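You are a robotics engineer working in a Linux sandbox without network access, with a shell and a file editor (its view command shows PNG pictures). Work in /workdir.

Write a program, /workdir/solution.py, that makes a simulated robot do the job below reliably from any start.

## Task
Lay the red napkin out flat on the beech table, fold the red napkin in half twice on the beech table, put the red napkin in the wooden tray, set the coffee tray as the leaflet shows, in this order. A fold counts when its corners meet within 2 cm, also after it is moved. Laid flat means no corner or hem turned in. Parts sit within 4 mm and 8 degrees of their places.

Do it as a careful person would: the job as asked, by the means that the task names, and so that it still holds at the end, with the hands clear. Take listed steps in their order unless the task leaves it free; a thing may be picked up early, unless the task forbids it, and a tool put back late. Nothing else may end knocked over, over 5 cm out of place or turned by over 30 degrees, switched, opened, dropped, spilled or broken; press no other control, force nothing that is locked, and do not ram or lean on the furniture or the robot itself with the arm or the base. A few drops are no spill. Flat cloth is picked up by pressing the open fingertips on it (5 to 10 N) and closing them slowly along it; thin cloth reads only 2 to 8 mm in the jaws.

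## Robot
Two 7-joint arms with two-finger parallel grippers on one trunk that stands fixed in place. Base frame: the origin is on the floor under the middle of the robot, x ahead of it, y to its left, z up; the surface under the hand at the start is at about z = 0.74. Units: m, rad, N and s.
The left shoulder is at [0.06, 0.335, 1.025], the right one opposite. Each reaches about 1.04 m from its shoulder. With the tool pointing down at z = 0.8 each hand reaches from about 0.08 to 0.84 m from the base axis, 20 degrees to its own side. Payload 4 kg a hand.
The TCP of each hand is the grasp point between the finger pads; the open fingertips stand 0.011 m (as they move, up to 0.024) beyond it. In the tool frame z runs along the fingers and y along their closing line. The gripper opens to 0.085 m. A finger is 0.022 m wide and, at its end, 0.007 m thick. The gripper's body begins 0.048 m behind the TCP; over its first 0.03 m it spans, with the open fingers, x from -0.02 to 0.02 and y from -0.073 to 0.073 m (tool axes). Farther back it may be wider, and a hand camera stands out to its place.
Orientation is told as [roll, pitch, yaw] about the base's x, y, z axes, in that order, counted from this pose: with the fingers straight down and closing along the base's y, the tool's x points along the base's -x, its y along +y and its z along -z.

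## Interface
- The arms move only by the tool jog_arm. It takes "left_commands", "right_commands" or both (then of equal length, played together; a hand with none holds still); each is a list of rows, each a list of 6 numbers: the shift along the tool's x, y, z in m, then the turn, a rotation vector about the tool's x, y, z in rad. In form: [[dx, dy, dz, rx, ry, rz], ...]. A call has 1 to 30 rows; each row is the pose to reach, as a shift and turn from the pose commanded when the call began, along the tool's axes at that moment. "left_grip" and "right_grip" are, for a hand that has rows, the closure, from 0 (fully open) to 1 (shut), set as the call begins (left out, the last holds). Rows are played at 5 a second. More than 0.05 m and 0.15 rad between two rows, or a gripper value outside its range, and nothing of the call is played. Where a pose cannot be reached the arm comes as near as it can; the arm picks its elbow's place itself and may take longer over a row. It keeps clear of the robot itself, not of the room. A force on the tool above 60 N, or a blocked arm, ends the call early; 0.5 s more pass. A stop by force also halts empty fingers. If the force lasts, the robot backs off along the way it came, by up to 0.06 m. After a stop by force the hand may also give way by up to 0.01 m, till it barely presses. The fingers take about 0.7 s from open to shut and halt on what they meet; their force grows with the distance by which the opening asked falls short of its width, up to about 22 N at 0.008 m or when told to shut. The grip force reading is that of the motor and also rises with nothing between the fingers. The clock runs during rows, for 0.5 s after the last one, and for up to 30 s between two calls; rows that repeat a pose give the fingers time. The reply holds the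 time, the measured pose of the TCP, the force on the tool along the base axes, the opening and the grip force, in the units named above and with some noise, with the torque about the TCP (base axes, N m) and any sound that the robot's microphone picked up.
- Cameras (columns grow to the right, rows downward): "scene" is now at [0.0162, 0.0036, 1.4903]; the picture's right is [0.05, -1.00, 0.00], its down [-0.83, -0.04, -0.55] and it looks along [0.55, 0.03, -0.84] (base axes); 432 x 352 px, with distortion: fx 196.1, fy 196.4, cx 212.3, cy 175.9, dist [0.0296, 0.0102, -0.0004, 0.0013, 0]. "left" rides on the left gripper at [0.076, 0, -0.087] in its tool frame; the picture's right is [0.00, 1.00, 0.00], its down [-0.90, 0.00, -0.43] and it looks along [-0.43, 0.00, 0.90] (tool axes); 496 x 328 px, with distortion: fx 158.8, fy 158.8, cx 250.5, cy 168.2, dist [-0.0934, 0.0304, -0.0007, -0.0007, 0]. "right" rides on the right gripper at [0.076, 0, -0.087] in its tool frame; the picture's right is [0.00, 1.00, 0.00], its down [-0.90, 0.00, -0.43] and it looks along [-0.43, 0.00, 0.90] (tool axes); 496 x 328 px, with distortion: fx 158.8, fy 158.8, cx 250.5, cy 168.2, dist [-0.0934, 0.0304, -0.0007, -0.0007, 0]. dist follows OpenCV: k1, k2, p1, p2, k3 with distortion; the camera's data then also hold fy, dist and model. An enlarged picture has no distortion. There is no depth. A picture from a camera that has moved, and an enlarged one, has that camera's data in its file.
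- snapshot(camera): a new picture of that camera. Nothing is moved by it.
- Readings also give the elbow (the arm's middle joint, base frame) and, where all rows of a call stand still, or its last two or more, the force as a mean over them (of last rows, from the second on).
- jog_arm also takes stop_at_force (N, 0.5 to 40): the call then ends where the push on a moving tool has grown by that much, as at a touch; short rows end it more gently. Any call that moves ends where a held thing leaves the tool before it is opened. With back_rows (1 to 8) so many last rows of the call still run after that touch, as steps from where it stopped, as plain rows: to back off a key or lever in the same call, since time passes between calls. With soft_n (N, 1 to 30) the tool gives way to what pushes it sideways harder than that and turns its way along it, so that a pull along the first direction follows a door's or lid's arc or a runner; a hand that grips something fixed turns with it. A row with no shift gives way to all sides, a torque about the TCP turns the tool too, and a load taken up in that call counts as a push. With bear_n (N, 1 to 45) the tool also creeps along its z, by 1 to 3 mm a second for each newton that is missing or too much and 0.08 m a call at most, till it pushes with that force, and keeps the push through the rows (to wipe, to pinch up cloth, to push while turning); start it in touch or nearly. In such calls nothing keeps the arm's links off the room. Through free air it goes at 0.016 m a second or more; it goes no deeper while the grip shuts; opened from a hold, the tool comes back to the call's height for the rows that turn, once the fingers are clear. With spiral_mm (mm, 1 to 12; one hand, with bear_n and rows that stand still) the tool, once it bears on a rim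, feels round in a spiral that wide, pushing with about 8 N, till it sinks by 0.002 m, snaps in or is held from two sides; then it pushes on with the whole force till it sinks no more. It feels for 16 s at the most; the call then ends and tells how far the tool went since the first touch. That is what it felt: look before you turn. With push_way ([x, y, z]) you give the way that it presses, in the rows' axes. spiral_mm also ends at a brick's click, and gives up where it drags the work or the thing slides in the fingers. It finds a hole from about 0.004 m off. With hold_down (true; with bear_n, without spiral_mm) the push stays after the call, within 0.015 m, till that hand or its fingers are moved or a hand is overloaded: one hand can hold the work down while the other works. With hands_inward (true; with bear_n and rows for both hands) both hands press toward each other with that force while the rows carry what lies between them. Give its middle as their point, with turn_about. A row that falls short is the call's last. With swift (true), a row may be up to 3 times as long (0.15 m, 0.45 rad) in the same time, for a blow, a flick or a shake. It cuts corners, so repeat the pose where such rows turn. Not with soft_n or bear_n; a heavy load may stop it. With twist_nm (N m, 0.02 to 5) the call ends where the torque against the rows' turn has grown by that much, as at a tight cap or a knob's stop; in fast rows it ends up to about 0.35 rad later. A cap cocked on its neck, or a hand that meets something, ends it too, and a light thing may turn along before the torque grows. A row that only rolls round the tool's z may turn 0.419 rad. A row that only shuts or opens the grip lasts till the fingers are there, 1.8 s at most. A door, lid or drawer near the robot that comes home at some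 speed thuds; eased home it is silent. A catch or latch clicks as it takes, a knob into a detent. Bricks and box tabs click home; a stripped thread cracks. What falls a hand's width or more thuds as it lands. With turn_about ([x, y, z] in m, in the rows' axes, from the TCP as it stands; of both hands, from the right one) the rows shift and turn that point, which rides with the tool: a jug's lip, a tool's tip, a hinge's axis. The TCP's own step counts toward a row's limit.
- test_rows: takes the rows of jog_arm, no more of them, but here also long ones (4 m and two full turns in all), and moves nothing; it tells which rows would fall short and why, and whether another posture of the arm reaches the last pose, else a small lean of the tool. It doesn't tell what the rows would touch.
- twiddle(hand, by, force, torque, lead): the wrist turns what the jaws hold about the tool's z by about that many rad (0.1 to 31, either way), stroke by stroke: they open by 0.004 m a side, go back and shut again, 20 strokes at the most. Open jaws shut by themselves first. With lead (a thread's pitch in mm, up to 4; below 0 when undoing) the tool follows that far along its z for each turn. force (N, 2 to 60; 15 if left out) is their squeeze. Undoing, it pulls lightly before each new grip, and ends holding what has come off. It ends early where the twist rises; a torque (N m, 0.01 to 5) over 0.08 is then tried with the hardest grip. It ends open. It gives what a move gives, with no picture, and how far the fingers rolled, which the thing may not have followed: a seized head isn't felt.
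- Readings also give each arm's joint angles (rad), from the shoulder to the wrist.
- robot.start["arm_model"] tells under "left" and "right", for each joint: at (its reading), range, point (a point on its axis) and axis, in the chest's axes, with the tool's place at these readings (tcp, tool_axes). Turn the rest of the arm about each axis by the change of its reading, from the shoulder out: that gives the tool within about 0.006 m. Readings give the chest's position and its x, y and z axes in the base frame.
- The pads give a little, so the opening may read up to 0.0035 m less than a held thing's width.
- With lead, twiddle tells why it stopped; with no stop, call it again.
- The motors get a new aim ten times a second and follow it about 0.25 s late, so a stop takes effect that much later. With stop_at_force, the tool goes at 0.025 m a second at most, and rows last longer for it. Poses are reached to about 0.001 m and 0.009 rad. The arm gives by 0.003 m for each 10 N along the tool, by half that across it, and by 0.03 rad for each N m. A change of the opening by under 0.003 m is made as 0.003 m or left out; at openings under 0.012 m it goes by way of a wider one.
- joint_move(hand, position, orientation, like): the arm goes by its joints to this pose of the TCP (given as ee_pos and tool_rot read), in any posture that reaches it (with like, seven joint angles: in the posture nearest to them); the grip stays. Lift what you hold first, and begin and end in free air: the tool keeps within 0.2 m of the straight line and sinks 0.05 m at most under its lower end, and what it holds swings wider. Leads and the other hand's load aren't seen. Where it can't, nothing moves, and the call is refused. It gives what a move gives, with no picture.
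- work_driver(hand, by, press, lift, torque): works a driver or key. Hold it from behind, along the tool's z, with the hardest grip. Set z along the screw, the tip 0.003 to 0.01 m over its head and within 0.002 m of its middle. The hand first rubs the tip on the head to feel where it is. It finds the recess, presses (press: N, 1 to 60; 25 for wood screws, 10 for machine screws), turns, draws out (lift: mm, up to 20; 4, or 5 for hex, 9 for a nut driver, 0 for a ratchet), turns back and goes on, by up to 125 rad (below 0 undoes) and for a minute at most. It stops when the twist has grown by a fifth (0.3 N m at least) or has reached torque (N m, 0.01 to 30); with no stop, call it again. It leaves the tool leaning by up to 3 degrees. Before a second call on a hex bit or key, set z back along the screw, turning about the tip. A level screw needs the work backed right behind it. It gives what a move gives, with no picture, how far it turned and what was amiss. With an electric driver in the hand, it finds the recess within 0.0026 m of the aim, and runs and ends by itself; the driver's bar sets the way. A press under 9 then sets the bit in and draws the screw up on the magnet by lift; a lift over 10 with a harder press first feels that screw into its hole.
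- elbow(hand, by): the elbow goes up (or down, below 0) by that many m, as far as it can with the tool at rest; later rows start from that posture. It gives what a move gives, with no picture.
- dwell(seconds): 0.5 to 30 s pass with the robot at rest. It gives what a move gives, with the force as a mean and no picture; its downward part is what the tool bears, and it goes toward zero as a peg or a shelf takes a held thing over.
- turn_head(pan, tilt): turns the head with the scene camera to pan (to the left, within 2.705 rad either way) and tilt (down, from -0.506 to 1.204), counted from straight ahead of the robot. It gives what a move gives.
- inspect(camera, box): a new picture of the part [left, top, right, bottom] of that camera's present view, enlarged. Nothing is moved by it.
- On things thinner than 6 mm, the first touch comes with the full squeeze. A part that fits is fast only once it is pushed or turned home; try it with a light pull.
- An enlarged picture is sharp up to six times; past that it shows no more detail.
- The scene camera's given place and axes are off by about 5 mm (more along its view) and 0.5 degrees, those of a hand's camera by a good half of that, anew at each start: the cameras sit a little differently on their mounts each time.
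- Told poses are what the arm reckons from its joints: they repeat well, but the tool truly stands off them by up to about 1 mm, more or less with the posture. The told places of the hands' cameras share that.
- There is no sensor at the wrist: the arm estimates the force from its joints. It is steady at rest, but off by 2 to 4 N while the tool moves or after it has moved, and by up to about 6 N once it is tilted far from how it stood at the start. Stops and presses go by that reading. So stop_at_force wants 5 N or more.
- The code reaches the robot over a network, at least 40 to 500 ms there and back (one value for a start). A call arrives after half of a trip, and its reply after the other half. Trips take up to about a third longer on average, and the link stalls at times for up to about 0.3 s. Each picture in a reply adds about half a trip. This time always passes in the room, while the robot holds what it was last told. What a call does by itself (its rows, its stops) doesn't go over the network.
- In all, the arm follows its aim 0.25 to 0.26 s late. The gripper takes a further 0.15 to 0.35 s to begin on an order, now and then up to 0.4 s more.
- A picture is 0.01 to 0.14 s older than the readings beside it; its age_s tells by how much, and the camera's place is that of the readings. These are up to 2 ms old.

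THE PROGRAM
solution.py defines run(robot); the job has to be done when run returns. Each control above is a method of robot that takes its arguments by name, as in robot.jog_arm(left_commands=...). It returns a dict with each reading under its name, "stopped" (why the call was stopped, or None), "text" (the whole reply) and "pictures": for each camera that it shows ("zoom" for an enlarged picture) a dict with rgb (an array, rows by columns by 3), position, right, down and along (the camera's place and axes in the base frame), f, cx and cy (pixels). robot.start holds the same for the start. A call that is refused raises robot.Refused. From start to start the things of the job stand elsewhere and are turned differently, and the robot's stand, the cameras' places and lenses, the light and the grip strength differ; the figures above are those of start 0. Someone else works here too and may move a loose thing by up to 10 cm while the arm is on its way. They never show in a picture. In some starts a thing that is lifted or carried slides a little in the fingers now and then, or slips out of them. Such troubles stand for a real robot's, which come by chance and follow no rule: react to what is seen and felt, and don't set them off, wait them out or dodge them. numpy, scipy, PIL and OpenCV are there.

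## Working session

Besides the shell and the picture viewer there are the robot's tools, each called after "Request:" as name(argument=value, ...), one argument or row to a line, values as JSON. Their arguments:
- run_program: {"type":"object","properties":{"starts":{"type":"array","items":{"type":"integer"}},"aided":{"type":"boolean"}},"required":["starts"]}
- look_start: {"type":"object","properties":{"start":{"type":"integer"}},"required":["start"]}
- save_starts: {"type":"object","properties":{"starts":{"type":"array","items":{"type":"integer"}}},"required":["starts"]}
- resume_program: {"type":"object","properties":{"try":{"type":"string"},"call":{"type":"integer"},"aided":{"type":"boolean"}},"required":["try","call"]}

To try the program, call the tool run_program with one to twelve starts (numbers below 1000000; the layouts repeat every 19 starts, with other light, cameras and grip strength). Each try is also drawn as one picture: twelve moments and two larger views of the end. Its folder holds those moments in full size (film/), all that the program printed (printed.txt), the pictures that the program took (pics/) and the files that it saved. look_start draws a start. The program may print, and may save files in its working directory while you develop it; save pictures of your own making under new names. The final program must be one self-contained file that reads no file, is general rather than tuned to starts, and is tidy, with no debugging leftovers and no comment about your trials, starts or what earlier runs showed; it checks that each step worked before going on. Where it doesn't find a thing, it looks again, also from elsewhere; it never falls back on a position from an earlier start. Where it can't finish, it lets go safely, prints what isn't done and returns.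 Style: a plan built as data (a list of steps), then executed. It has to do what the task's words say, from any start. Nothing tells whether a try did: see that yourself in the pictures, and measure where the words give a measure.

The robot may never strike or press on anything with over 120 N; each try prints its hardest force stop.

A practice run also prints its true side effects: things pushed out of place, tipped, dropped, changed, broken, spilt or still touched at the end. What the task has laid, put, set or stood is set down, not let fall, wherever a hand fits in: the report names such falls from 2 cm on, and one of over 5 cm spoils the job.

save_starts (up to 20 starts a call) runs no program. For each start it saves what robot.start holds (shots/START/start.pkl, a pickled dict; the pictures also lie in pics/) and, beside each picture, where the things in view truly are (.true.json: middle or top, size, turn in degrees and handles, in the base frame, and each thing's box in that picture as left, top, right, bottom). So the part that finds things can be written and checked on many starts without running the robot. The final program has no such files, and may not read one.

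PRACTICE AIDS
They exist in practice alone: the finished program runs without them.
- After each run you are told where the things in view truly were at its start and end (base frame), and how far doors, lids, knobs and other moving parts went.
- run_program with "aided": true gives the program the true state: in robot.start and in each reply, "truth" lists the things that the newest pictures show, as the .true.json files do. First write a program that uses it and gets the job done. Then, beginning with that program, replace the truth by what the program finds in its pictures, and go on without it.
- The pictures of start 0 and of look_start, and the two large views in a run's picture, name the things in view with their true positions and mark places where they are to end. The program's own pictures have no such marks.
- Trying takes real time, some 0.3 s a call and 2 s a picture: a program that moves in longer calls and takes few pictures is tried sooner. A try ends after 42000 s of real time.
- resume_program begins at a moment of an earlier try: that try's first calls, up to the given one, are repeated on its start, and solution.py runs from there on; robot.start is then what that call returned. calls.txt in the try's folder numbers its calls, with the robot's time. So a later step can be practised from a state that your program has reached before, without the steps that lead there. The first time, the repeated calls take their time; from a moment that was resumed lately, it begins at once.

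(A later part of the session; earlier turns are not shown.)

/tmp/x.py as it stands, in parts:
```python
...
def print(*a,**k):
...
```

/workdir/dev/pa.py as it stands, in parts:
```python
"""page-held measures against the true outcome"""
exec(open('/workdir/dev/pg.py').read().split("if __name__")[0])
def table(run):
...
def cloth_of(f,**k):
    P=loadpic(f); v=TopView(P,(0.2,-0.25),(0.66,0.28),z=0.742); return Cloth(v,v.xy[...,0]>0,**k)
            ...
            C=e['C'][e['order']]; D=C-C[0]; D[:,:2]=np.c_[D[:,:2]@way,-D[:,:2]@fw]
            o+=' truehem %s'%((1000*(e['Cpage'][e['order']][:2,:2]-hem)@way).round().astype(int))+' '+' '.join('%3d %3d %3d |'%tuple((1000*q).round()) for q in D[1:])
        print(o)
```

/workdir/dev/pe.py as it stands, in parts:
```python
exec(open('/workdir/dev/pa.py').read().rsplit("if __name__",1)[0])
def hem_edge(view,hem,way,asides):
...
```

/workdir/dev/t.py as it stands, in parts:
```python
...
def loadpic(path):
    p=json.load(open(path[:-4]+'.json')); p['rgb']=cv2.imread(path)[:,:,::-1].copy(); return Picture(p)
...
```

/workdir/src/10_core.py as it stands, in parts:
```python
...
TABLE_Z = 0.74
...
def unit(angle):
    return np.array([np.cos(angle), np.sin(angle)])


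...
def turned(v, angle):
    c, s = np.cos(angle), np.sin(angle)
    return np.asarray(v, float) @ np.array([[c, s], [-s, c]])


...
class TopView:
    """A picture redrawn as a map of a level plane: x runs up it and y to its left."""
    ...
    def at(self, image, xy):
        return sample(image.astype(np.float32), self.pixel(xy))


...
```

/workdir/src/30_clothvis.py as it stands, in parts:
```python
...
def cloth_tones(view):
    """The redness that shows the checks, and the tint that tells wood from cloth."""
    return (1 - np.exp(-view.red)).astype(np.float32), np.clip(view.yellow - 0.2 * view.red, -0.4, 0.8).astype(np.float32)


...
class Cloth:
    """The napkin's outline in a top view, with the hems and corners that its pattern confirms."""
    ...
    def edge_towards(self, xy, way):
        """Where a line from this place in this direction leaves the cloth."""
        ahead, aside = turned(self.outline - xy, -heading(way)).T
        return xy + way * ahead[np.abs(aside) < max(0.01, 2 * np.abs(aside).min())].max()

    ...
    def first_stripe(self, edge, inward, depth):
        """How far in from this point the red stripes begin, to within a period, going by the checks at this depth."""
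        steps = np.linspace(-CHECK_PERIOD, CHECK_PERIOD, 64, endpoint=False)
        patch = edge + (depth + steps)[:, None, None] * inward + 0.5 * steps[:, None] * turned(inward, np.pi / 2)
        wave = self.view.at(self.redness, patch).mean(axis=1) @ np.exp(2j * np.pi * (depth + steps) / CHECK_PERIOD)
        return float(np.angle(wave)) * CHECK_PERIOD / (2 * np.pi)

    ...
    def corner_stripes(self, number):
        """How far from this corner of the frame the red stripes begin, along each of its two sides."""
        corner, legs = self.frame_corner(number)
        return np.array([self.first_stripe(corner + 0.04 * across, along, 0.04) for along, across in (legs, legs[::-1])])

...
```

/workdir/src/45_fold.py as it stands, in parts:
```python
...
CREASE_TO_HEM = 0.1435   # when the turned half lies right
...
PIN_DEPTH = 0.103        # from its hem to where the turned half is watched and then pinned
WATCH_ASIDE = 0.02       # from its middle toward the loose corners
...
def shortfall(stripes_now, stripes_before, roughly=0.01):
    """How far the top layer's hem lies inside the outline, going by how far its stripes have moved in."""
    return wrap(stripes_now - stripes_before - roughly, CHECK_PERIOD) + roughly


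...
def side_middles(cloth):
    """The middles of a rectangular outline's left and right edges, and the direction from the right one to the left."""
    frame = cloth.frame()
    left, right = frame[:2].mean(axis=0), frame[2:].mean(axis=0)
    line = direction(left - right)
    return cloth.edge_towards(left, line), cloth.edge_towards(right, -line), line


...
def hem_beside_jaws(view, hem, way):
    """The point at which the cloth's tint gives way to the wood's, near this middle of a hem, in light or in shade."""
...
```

```bash
cd /workdir; cat > dev/pl.py <<'E'
exec(open('/workdir/dev/pa.py').read().rsplit("if __name__",1)[0])
for run in sys.argv[1:]:
    for e in table(run):
        way=unit(e['yaw']+np.pi/2); way*=-np.sign(way[1]); hem=e['hem0']; low,high=hem-(0.13,0.06),hem+(0.13,0.2); fw=turned(way,np.pi/2)
        v=TopView(loadpic(e['pics'][-1]),low,high,z=TABLE_Z+0.002); c=Cloth(v,v.xy[...,0]>0)
        h=hem_beside_jaws(v,hem,way); tint=cloth_tones(v)[1]; steps=np.arange(-30,31)*0.001
        def side(sg):
            e0=h+sg*0.074*fw; pl=e0+steps[:,None,None]*sg*fw-np.linspace(0.004,0.018,14)[:,None]*way
            r=ndimage.gaussian_filter1d(v.at(tint,pl).mean(axis=1),2,order=1); return e0+steps[np.argmax(r*(np.abs(steps)<0.02))]*sg*fw
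        near,far=side(-1),side(1)
        tops=cloth_of(e['flat']).corner_stripes(0)
        b=cloth_of(e['before']); left,right,line=side_middles(b); fs=b.first_stripe(left-WATCH_ASIDE*fw,way,PIN_DEPTH)
        crease=np.median([(h-c.edge_towards(h+a*fw,-way))@way for a in(-0.04,0,0.04)])
        ro=1.4*(crease-CREASE_TO_HEM); sh=shortfall(c.first_stripe(h-WATCH_ASIDE*fw,-way,PIN_DEPTH),fs,ro)
        lat=[-shortfall(c.first_stripe(near-d*way,fw,0.05),tops[0],0) for d in(0.075,0.095,0.125)]
        o='%7s width %d nearedge %3d rough %3d short %3d lat %s'%(e['name'],1000*(far-near)@fw,1000*(near-h)@fw,1000*ro,1000*sh,(1000*np.array(lat)).round().astype(int))
        if e['C'] is not None:
            C=e['C'][e['order']]; D=C-C[0]; D[:,:2]=np.c_[D[:,:2]@way,-D[:,:2]@fw]
            o+='  '+' '.join('%3d %3d %3d |'%tuple((1000*q).round()) for q in D[1:])
        print(o)
E
python3 dev/pl.py 040 046 042
```

```text
  20:19 width 149 nearedge -74 rough   8 short  16 lat [-10 -10  -9]    1   1   1 |   2  -5   2 | -18   1  17 |
  24:08 width 148 nearedge -65 rough   2 short   5 lat [3 4 4]    3   2   1 |   6  -2   7 | -15  -6  23 |
  24:18 width 144 nearedge -61 rough   5 short   0 lat [3 3 3]   -1  -1   2 |  -2   3   7 |  -7   4   7 |
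  27:09 width 147 nearedge -67 rough   1 short   7 lat [3 5 8]    0  -4   1 | -14  -7  29 | -22  -2  25 |
  29:14 width 145 nearedge -71 rough   0 short   2 lat [2 2 2]    4   0   2 |   9 -10  -4 |  -8   3  17 |
  35:11 width 147 nearedge -70 rough -13 short -27 lat [0 0 0]    2   2   0 |  28  -4   9 | -29   1   6 |
  38:12 width 146 nearedge -66 rough  54 short  45 lat [-15  -7  15]    1   2   0 |   0  -7  14 | -161  31   1 |
  41:08 width 144 nearedge -70 rough   7 short   4 lat [2 2 3]   -2  -1   2 |   2  -5   7 |  -7  -2   6 |
  45:09 width 147 nearedge -71 rough   4 short  -2 lat [1 1 1]    4  -1   0 |   6  -4   2 |   2  -1   7 |
 115:13 width 145 nearedge -70 rough  13 short  30 lat [3 1 2]   -1  -2  10 |  -4   0  13 | -27  12   6 |
 116:24 width 147 nearedge -66 rough   4 short  15 lat [9 8 8]   -3  -2   4 |  -9   6   4 | -18  10   2 |
 117:14 width 149 nearedge -71 rough  11 short  18 lat [3 2 1]    1   2   1 | -15   9   1 | -24  13   1 |
 118:19 width 148 nearedge -72 rough   3 short   3 lat [-4 -4 -4]   -4  -1   8 |   5 -11  15 | -16 -17  40 |
 119:11 width 140 nearedge -66 rough  17 short  15 lat [-2 -3 -4]   10  18   0 | -13  12   9 | -23  20   9 |
 126:10 width 144 nearedge -63 rough  13 short  22 lat [5 9 8]   -1  -2   4 | -12   5  11 | -25   9   7 |
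 127:16 width 146 nearedge -73 rough  12 short  19 lat [4 3 2]   -5   1   1 | -24  -1  10 |  -9   3  12 |
 128:17 width 152 nearedge -71 rough  51 short  57 lat [-15 -11 -15]    3  -1   0 |  27   1   5 | -159  10   0 |
 129:08 width 149 nearedge -67 rough   4 short   0 lat [ 8  8 10]   -3  -8   0 |  -3  -3   1 |  -4 -17  12 |
 129:25 width 148 nearedge -67 rough  18 short  18 lat [-1  0  0]    4  -1   0 | -21  10   6 | -28   6   6 |
 130:10 width 147 nearedge -73 rough   3 short   1 lat [ 0 -2 -3]    3   2   2 |   5   4   3 |   4  -1   4 |
 131:20 width 142 nearedge -63 rough  11 short  -1 lat [6 7 9]    8  -4   2 |   0 -11  20 |  -3  -8  17 |
 200:11 width 148 nearedge -69 rough  -6 short  -1 lat [ 2  0 -1]
 200:36 width 133 nearedge -66 rough   0 short   0 lat [2 3 3]
 200:47 width 140 nearedge -64 rough  -1 short  -7 lat [7 9 9]
 201:12 width 146 nearedge -68 rough   0 short  -1 lat [4 4 4]
 202:50 width 148 nearedge -68 rough  -4 short   1 lat [2 1 1]
 202:62 width 148 nearedge -66 rough   0 short   5 lat [3 3 4]
 203:08 width 140 nearedge -69 rough  -9 short   6 lat [10  9  9]
 203:28 width 144 nearedge -64 rough   4 short   8 lat [ 8 12 13]
 203:37 width 157 nearedge -79 rough  -3 short -15 lat [-7 -8 -9]
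 203:52 width 147 nearedge -69 rough   0 short   0 lat [7 8 7]
 204:19 width 152 nearedge -72 rough -18 short -26 lat [-4 -2 -3]
 204:30 width 139 nearedge -72 rough -13 short -26 lat [2 2 2]
 204:52 width 139 nearedge -66 rough  -5 short -21 lat [2 2 3]
 205:08 width 143 nearedge -66 rough   1 short   0 lat [ 0 -2 -3]
 206:08 width 147 nearedge -68 rough  -2 short  -1 lat [5 4 4]
 206:20 width 124 nearedge -69 rough -10 short -21 lat [5 5 4]
 206:29 width 147 nearedge -67 rough -13 short -23 lat [7 8 9]
 206:39 width 147 nearedge -66 rough  -3 short  -2 lat [7 6 5]
 206:50 width 147 nearedge -67 rough   4 short  -1 lat [5 5 5]
 207:08 width 151 nearedge -80 rough -15 short -23 lat [-1 -3 -5]
 207:20 width 141 nearedge -77 rough   5 short   6 lat [ 1  1 -1]
 207:32 width 153 nearedge -78 rough  -9 short -19 lat [-2 -2 -2]
 207:44 width 137 nearedge -75 rough   2 short   2 lat [-1 -2 -1]
 207:69 width 134 nearedge -72 rough   3 short   2 lat [3 3 2]
 208:12 width 149 nearedge -67 rough   7 short   1 lat [3 2 3]
 208:28 width 148 nearedge -67 rough   3 short   0 lat [-1 -1 -1]
 209:16 width 150 nearedge -68 rough   2 short   2 lat [4 4 4]
 210:14 width 145 nearedge -71 rough   0 short   1 lat [5 6 6]
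 211:25 width 145 nearedge -66 rough  10 short   0 lat [1 1 0]
```

```bash
cd /workdir; wc -l src/*; cat src/45_fold.py
```

```text
   348 src/10_core.py
   130 src/20_room.py
   216 src/30_clothvis.py
   120 src/35_job.py
   165 src/40_handling.py
   297 src/42_flatten.py
   233 src/45_fold.py
   271 src/50_partvis.py
   443 src/55_coffee.py
    62 src/90_plan.py
  2285 total


# ---------------------------------------------------------------- folding the napkin and putting it away

FORWARD = np.array([1.0, 0.0])
PAGE_DEPTH = 0.046       # from the hem to the fingertips that hold it for the second fold
PAGE_ASIDE = 0.005       # from that hem's middle toward the loose corners
PAGE_OVER = 0.002        # the turned half is laid this much long, as towing draws it back,
PAGE_SKEW = 0.004        # and this much toward the loose corners
TOW_DEPTH = 0.056        # from the folded napkin's corner to the fingertips that tow it
OUTER_LAYER = 0.291      # the lengths of the top and the bottom layer together
CORNER_PLAY = 0.02       # how far apart a fold's corners may lie; a margin is kept while there is time to fold anew
TRIES = 4

# The fingertips' way in the second fold: how far past the crease as a part of their first distance from it, the
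# height, and how far the hand leans ahead.
FOLD_ARC = [(-1.0, 0.775, 0.0), (-0.75, 0.812, 0.0), (-0.4, 0.832, 0.1), (0.0, 0.838, 0.25), (0.4, 0.828, 0.45),
            (0.7, 0.797, 0.62), (0.9, 0.758, 0.82)]
CREASE_TO_HEM = 0.1435   # when the turned half lies right
HEM_BANDS = [(-0.064, -0.049), (-0.05, -0.035), (0.025, 0.04), (0.045, 0.06)]   # where the hem shows beside the jaws
PIN_DEPTH = 0.103        # from its hem to where the turned half is watched and then pinned
WATCH_ASIDE = 0.02       # from its middle toward the loose corners
PIN_LEAN = 0.65
FINGER_THICKNESS = 0.007
WIPE = [(0.065, 0.018), (0.035, 0.013), (0.016, 0.010)]     # the fingertips' distance from the hem, and their height


def is_rectangle(cloth, size, slack):
    """Whether the outline is a rectangle of this depth and width."""
    return cloth.found and np.abs(cloth.sides() - np.tile(size, 2)).max() < slack and cloth.bulge() < slack


def shortfall(stripes_now, stripes_before, roughly=0.01):
    """How far the top layer's hem lies inside the outline, going by how far its stripes have moved in."""
    return wrap(stripes_now - stripes_before - roughly, CHECK_PERIOD) + roughly


def corner_spread(job, cloth, number):
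    """How far apart the four loose corners lie, at this corner of the twice folded napkin's outline.

    The stripes tell the top one, the outline the one that stands out most, and the sides' lengths those hidden below.
    """
    corner, legs = cloth.frame_corner(number)
    top = shortfall(cloth.corner_stripes(number), job.top_stripes)
    near = cloth.outline[length(cloth.outline - corner) < 0.04]
    outermost = ((near - corner) @ legs.T).min(axis=0, initial=0.0)
    hem_side, crease_side = cloth.sides()[[number, number - 1]]
    hidden = np.array([hem_side - NAPKIN / 2 - top[0], 2 * crease_side - top[1] - OUTER_LAYER])
    return length(np.ptp([top, outermost, np.maximum(hidden, 0)], axis=0))


def corners_meet(job, cloth, where):
    """Whether the napkin lies smoothly folded in four, with its loose corners together near this place."""
    limit = CORNER_PLAY - 0.003 * np.clip(3 * job.patience(), 0, 1)
    if not is_rectangle(cloth, (NAPKIN / 2, NAPKIN / 2), 0.016):
        return False
    loose = np.argmin(length(cloth.frame() - where))
    return (min(map(cloth.evenness, range(4))) > 0.4 and cloth.evenness(loose) > 0.77
            and corner_spread(job, cloth, loose) < limit)


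def side_middles(cloth):
    """The middles of a rectangular outline's left and right edges, and the direction from the right one to the left."""
    frame = cloth.frame()
    left, right = frame[:2].mean(axis=0), frame[2:].mean(axis=0)
    line = direction(left - right)
    return cloth.edge_towards(left, line), cloth.edge_towards(right, -line), line


def views_of(job, size):
    """The napkin as it shows at each try at taking it, for as long as it is a rectangle of this size."""
    for _ in range(TRIES):
        cloth = look_at_napkin(job)
        if not is_rectangle(cloth, size, 0.025):
            raise StepFailed("the napkin has lost its shape")
        yield cloth
    raise StepFailed("the napkin could not be picked up")


def fold_once(job):
    """Lift the napkin by the middles of its side hems, so that it hangs folded, and draw it onto the table."""
    rig, front = job.rig, job.room.front
    y = min(job.strip_middle() + 0.03, job.room.free_sides()[1] - 0.19)
    for cloth in views_of(job, (NAPKIN, NAPKIN)):
        left, right, line = side_middles(cloth)
        pinches = {hand: Pinch(edge - SIDE[hand] * RIDGE_INSET * line, heading(line) - np.pi * (hand == "right"),
                               0.042 + 0.004 * job.misses) for hand, edge in zip(HANDS, (left, right))}
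        if take(job, cloth, pinches):
            break
    job.top_stripes = cloth.corner_stripes(0)
    span = length(pinches["left"].spot - pinches["right"].spot)
    path = [{hand: fingertips_at(pinch.spot, 0.92, pinch.ridge) for hand, pinch in pinches.items()}]
    path += [{hand: fingertips_at((front + x, y + SIDE[hand] * span / 2), z, SIDE[hand] * np.pi / 2, 0.55 * FORWARD)
              for hand in HANDS} for x, z in ((0.0, 0.93), (-0.06, 0.92), (-0.06, 0.81), (0.06, 0.77), (0.225, 0.751))]
    follow(job, path, speed=0.15, rest=1)
    rig.stay(HANDS, gap=0.02, rows=2)
    follow(job, [{hand: shifted(rig.aim[hand], up, ahead * FORWARD) for hand in HANDS}
                 for ahead, up in ((0.03, 0.0), (0.045, 0.07))], speed=0.1)
    if not is_rectangle(look_at_napkin(job), (NAPKIN / 2, NAPKIN), 0.017):
        raise StepFailed("the first fold is not true")


def scoop(job, hand, cloth, edge, outward, depth):
    """Take all layers at this point of an edge. Returns where the fingertips hold them, or None.

    One finger holds the layers down, this far in, while the other, on the table, pushes them all up against it.
    """
    rig, opening = job.rig, depth + 0.008
    pinch = Pinch(edge - (depth - opening / 2) * outward, across_yaw(hand, outward), opening, 0.05 * outward)
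    if approach(job, cloth, {hand: pinch}):
        rig.move({hand: pinch.tool(hand, 0.005)}, speed=0.12)
        rig.stay([hand], rows=5, bear_n=8)
        for gap in opening * np.array([2, 1, 0]) / 3:
            rig.move({hand: shifted(rig.aim[hand], xy=-opening / 6 * outward)}, {hand: gap}, speed=0.02,
                     rest=0 if gap else 2, bear_n=8)
        if holding(job, [hand]):
            job.misses = 0
            return pinch.spot - opening / 2 * outward
        let_go(job, {hand: opening}, {hand: opening / 2 * outward})
    job.misses += 1
    return None


def across_yaw(hand, line):
    """The yaw at which a hand's jaws close along this line, which runs about sideways."""
    return SIDE[hand] * np.pi + wrap(heading(line) + np.pi / 2, np.pi)


def lead(job, hand, tools, **options):
    follow(job, [{hand: within_reach(hand, tool)} for tool in tools], **options)


def hem_beside_jaws(view, hem, way):
    """The point at which the cloth's tint gives way to the wood's, near this middle of a hem, in light or in shade."""
    steps, tint = np.arange(-30, 31) * 0.001, cloth_tones(view)[1]
    found = []
    for band in HEM_BANDS:
        places = hem + steps[:, None, None] * way + np.linspace(*band, 16)[:, None] * turned(way, np.pi / 2)
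        rise = ndimage.gaussian_filter1d(view.at(tint, places).mean(axis=1), 2, order=1)
        found.append(steps[np.argmax(rise * (np.abs(steps) < 0.02))])
    return hem + np.median(found) * way


def draw_page_home(job, hem, way, first_stripe):
    """Watch the turned half from above, and draw it on till its hem will come to lie on the hem below.

    The crease's place tells roughly how far that is, the stripes tell it exactly. Returns the middle of the hem below.
    """
    rig, forward = job.rig, turned(way, np.pi / 2)
    rig.dash({"left": pose(hem - 0.165 * way, 1.03, heading(-way))}, {"left": FULL_GAP})
    low, high = hem - (0.13, 0.06), hem + (0.13, 0.2)
    for _ in range(3):
        cloth = see_cloth(job, rig.enlarge("left", level_corners(low, high)), low, high)
        if not cloth.found:
            break
        hem = hem_beside_jaws(cloth.view, hem, way)
        crease = np.median([(hem - cloth.edge_towards(hem + aside * forward, -way)) @ way for aside in (-0.04, 0, 0.04)])
        stripe = cloth.first_stripe(hem - WATCH_ASIDE * forward, -way, PIN_DEPTH)
        short = shortfall(stripe, first_stripe, 1.4 * (crease - CREASE_TO_HEM)) + PAGE_OVER
        if short < 0.0025:
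            break
        rig.move({"right": shifted(rig.aim["right"], xy=min(short, 0.025) * way)}, speed=0.05, rest=1, go_on=True)
    return hem


def wipe_down(job, hand, edge, way, floor=TABLE_Z):
    """Wipe the folded napkin's top layers down toward this point of their edge, and press them."""
    rig = job.rig
    path = [fingertips_at(edge - inset * way, floor + height, across_yaw(hand, way)) for inset, height in WIPE]
    rig.dash({hand: within_reach(hand, shifted(path[0], 0.045))}, {hand: 0.0})
    lead(job, hand, path, speed=0.07, rest=1)
    rig.stay([hand], rows=4, bear_n=8)
    rig.move({hand: shifted(rig.aim[hand], 0.06)}, speed=0.15, go_on=True)


def fold_again(job):
    """Scoop up the folded strip's left end and turn it over like a page. The other hand pins it while the jaws let go."""
    rig = job.rig
    for cloth in views_of(job, (NAPKIN / 2, NAPKIN)):
        left, right, line = side_middles(cloth)
        way, nearer, radius = -line, turned(line, np.pi / 2), length(left - right) / 2 - PAGE_DEPTH
        tips = scoop(job, "right", cloth, cloth.edge_towards(left + PAGE_ASIDE * nearer, line), line, PAGE_DEPTH)
        if tips is not None:
            break
    stride, yaw = radius * way + PAGE_SKEW / 2 * nearer, across_yaw("right", way)
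    lead(job, "right", [fingertips_at(tips + (1 + part) * stride, z, yaw, lean * way) for part, z, lean in FOLD_ARC],
         speed=0.12, rest=1)
    hem = tips + (2 * radius + PAGE_DEPTH) * way - PAGE_ASIDE * nearer
    hem = draw_page_home(job, hem, way, cloth.first_stripe(left + WATCH_ASIDE * nearer, way, PIN_DEPTH))
    pin = fingertips_at(hem - PIN_DEPTH * way + PAGE_ASIDE * nearer, TABLE_Z + 0.002 + FINGER_THICKNESS * np.sin(PIN_LEAN),
                        across_yaw("left", way), PIN_LEAN * line)
    rig.dash({"left": [shifted(pin, 0.16, 0.02 * line), shifted(pin, 0.055)]}, {"left": 0.0})
    lead(job, "left", [shifted(pin, 0.012)], speed=0.1)
    lead(job, "left", [pin], speed=0.025, rest=1)
    lean = FOLD_ARC[-1][2]
    for gap in (0.025, 0.05):
        rig.move({"right": shifted(rig.aim["right"], 0.0125 * np.sin(lean), -0.0125 * np.cos(lean) * way)}, {"right": gap},
                 speed=0.03, go_on=True)
    lead(job, "right", [shifted(rig.aim["right"], up, on * way) for up, on in ((0.003, 0.04), (0.06, 0.05))], speed=0.08)
    lead(job, "left", [shifted(rig.aim["left"], 0.03), shifted(rig.aim["left"], 0.08, 0.1 * line)], speed=0.15)
    for aside in (PAGE_ASIDE, 0.05):
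        wipe_down(job, "right", hem + aside * nearer, way)
    if not corners_meet(job, look_at_napkin(job), hem + NAPKIN / 4 * nearer):
        raise StepFailed("the second fold is not true")


def put_away(job):
    """Scoop the folded napkin up by the corner where all its layers join, and tow it over the rim into the wooden tray."""
    rig, tray = job.rig, look_at_wooden_tray(job)
    for cloth in views_of(job, (NAPKIN / 2, NAPKIN / 2)):
        joined, _, loose, _ = cloth.frame()
        outward = direction(joined - loose)
        tips = scoop(job, "left", cloth, cloth.edge_towards(joined, outward), outward, TOW_DEPTH)
        if tips is not None:
            break
    straight = heading(tray.centre - tips)
    diagonal = straight - 0.12 + wrap(tray.yaw + np.pi / 4 - straight + 0.12, np.pi / 2)
    way = unit(np.clip(straight, diagonal - 0.38, diagonal + 0.38))
    end, yaw = tray.centre + (NAPKIN / np.sqrt(8) - TOW_DEPTH + 0.009) * way, across_yaw("left", way)
    path = [fingertips_at(tips + 0.03 * outward, 0.78, across_yaw("left", outward))]
    path += [fingertips_at(end - back * way, z, yaw)
             for back, z in ((0.24, 0.795), (0.1, 0.795), (0.04, 0.777), (0.0, TRAY_FLOOR_Z + 0.011))]
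    lead(job, "left", path, speed=0.1, spin=0.5, rest=1)
    for gap in TOW_DEPTH * np.array([1, 2, 3]) / 3:
        rig.move({"left": shifted(rig.aim["left"], xy=TOW_DEPTH / 6 * way)}, {"left": gap}, speed=0.025, go_on=True)
    rig.move({"left": shifted(rig.aim["left"], 0.06)}, speed=0.12, go_on=True)
    cloth = look_into_tray(job)
    if is_rectangle(cloth, (NAPKIN / 2, NAPKIN / 2), 0.025):
        loose = min(cloth.frame(), key=lambda corner: corner @ way)
        outward = direction(loose - cloth.middle)
        wipe_down(job, "left", loose - 0.008 * outward, outward, TRAY_FLOOR_Z)
    if not corners_meet(job, look_into_tray(job), tray.centre - 0.1 * way):
        raise StepFailed("the napkin does not lie folded in the wooden tray")
```

```bash
cd /workdir; cat src/90_plan.py; cat dev/wd.py; cat dev/mk.sh
```

```text
# ---------------------------------------------------------------- the plan

# For each step: what it is to do, the function that does and checks it, its arguments, and the step to go back to.
Step = collections.namedtuple("Step", "aim action arguments go_back_to", defaults=((), None))
LAY_FLAT = Step("lay the napkin out flat", flatten)
RETURN_TRAY = Step("slide the wooden tray back to its place", return_wooden_tray)
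PLAN = [
    Step("find the things on the table", survey),
    Step("make room for the napkin", make_room),
    LAY_FLAT,
    Step("fold the napkin in half", fold_once, go_back_to=LAY_FLAT),
    Step("fold the napkin in half again", fold_again, go_back_to=LAY_FLAT),
    Step("put the napkin in the wooden tray", put_away, go_back_to=LAY_FLAT),
    RETURN_TRAY,
    Step("find the rings on the coffee tray", gauge_camera),
    Step("stand the saucer on its ring", set_part, ["saucer"]),
    Step("stand the cup on the saucer, handle to the right", set_part, ["cup"]),
    Step("stand the tumbler on its ring", set_part, ["tumbler"]),
    Step("stand the sweet dish on its ring", set_part, ["dish"]),
    Step("put the lid on the dish", set_part, ["lid"]),
    Step("stand the bottle on its ring, label to the front", set_part, ["bottle"]),
    Step("take the hands clear", Job.park),
]


def let_go_safely(job):
    """Lower whatever a hand still holds till it rests, open that hand, and take both hands clear."""
    rig = job.rig
    for hand in holding(job, HANDS):
        if rig.reply[hand + "_grasp_force"] > 5:
            rig.move({hand: shifted(rig.aim[hand], TABLE_Z + 0.03 - rig.aim[hand][2])}, speed=0.025, stop_at_force=6)
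            rig.stay([hand], gap=rig.gap(hand) + 0.02)
    job.park()


def work_through(job, plan):
    """Do the steps in turn. Returns those that are not done."""
    index = 0
    while index < len(plan):
        step = plan[index]
        try:
            step.action(job, *step.arguments)
            print(f"{job.rig.reply['time']:.0f} s, done: {step.aim}")
            index += 1
        except (StepFailed, job.rig.robot.Refused) as trouble:
            print(f"{job.rig.reply['time']:.0f} s, could not {step.aim}: {trouble}")
            let_go_safely(job)
            if step.go_back_to is None or job.patience() <= 0:
                break
            index = plan.index(step.go_back_to)
    return plan[index:]


def run(robot):
    job = Job(robot)
    not_done = work_through(job, PLAN)
    if RETURN_TRAY in not_done[1:] and job.tray_shift.any() and not work_through(job, [RETURN_TRAY, PLAN[-1]]):
        not_done.remove(RETURN_TRAY)
    if not_done:
        print("Not done: " + "; ".join(step.aim for step in not_done))


import builtins as _b
_SHORT={'find the things on the table':'survey','make room for the napkin':'room','lay the napkin out flat':'flat','fold the napkin in half':'fold1','fold the napkin in half again':'fold2','put the napkin in the wooden tray':'tray','slide the wooden tray back to its place':'back'}
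T0=_time.time()
def real(): return _time.time()-T0
_PHASE=['']
def far3():
    n=TRUTH.get('red napkin')
    if not n: return ''
    C=np.array(n['own_corners']); return '%d/%d'%(apart()[-1],1000*max(length(a-b) for a,b in itertools.combinations(C,2)))
def print(*a,**k):
    s=' '.join(map(str,a)); log('PRINT',s,'real %.0f'%real())
    m=re.match(r'(\d+) s, done: (.*)',s); n=TRUTH.get('red napkin')
    if m:
        w=_SHORT.get(m[2]); _PHASE[0]=w
        if w=='flat': _b.print('flat',m[1],n and n['lies_open'],end='; ')
        elif w=='fold1': _b.print(w,n and apart()[:2],end='; ')
        elif w in('fold2','tray'): _b.print(w,m[1],far3(),end='; ')
        elif m[2].startswith('take the hands'): _b.print('end',m[1],end='; ')
    else:
        if 'could not' in s: _PHASE[0]=''; s=s.split(':')[-1]+' '+far3()
        _b.print(s,**{'end':'; ',**k})
_look2=look_at_napkin
def look_at_napkin(job):
    c=_look2(job)
    if TRUTH and (real()>REAL_FLAT and _PHASE[0] not in('flat','fold1','fold2') and not is_whole_square(c,0.004) or real()>REAL_FLAT+1500): raise TimeUp()
    return c
LIMIT[0]=1e9
_spread=corner_spread
def corner_spread(job,cloth,number):
    o=_spread(job,cloth,number); log('SPREAD %.1f true %s'%(1000*o,far3()),'even',r3([cloth.evenness(k) for k in range(4)],2)); _b.print('(est %.0f)'%(1000*o),end=' '); return o
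_wipe=wipe_down
def wipe_down(job,*a):
    if TRUTH: job.rig.robot.snapshot(camera='scene'); truth('prewipe')
    return _wipe(job,*a)
REAL_FLAT=6600
def run(robot):
    job=Job(Spy(robot)); log('START',_time.time())
    try:
        if not TRUTH: work_through(job,PLAN)
        else:
            cut=PLAN.index(RETURN_TRAY); left=work_through(job,PLAN[:cut])
            while not left and real()<REAL_FLAT-1500:
                _PHASE[0]=''; left=work_through(job,PLAN[PLAN.index(LAY_FLAT):cut])
    except TimeUp: print('time up',job.rig.reply['time'])
    except Exception: log(_tb.format_exc()); print(_tb.format_exc()[-300:])
    log('END',_time.time())
#!/bin/bash
# mk.sh experiment.py
cd /workdir; cat src/[1-8]*.py dev/wrap.py dev/wrapc.py dev/draw.py "$1" > solution.py; python3 -m py_compile solution.py && python3 -m pyflakes solution.py 2>/dev/null | grep -v redefinition | head
```

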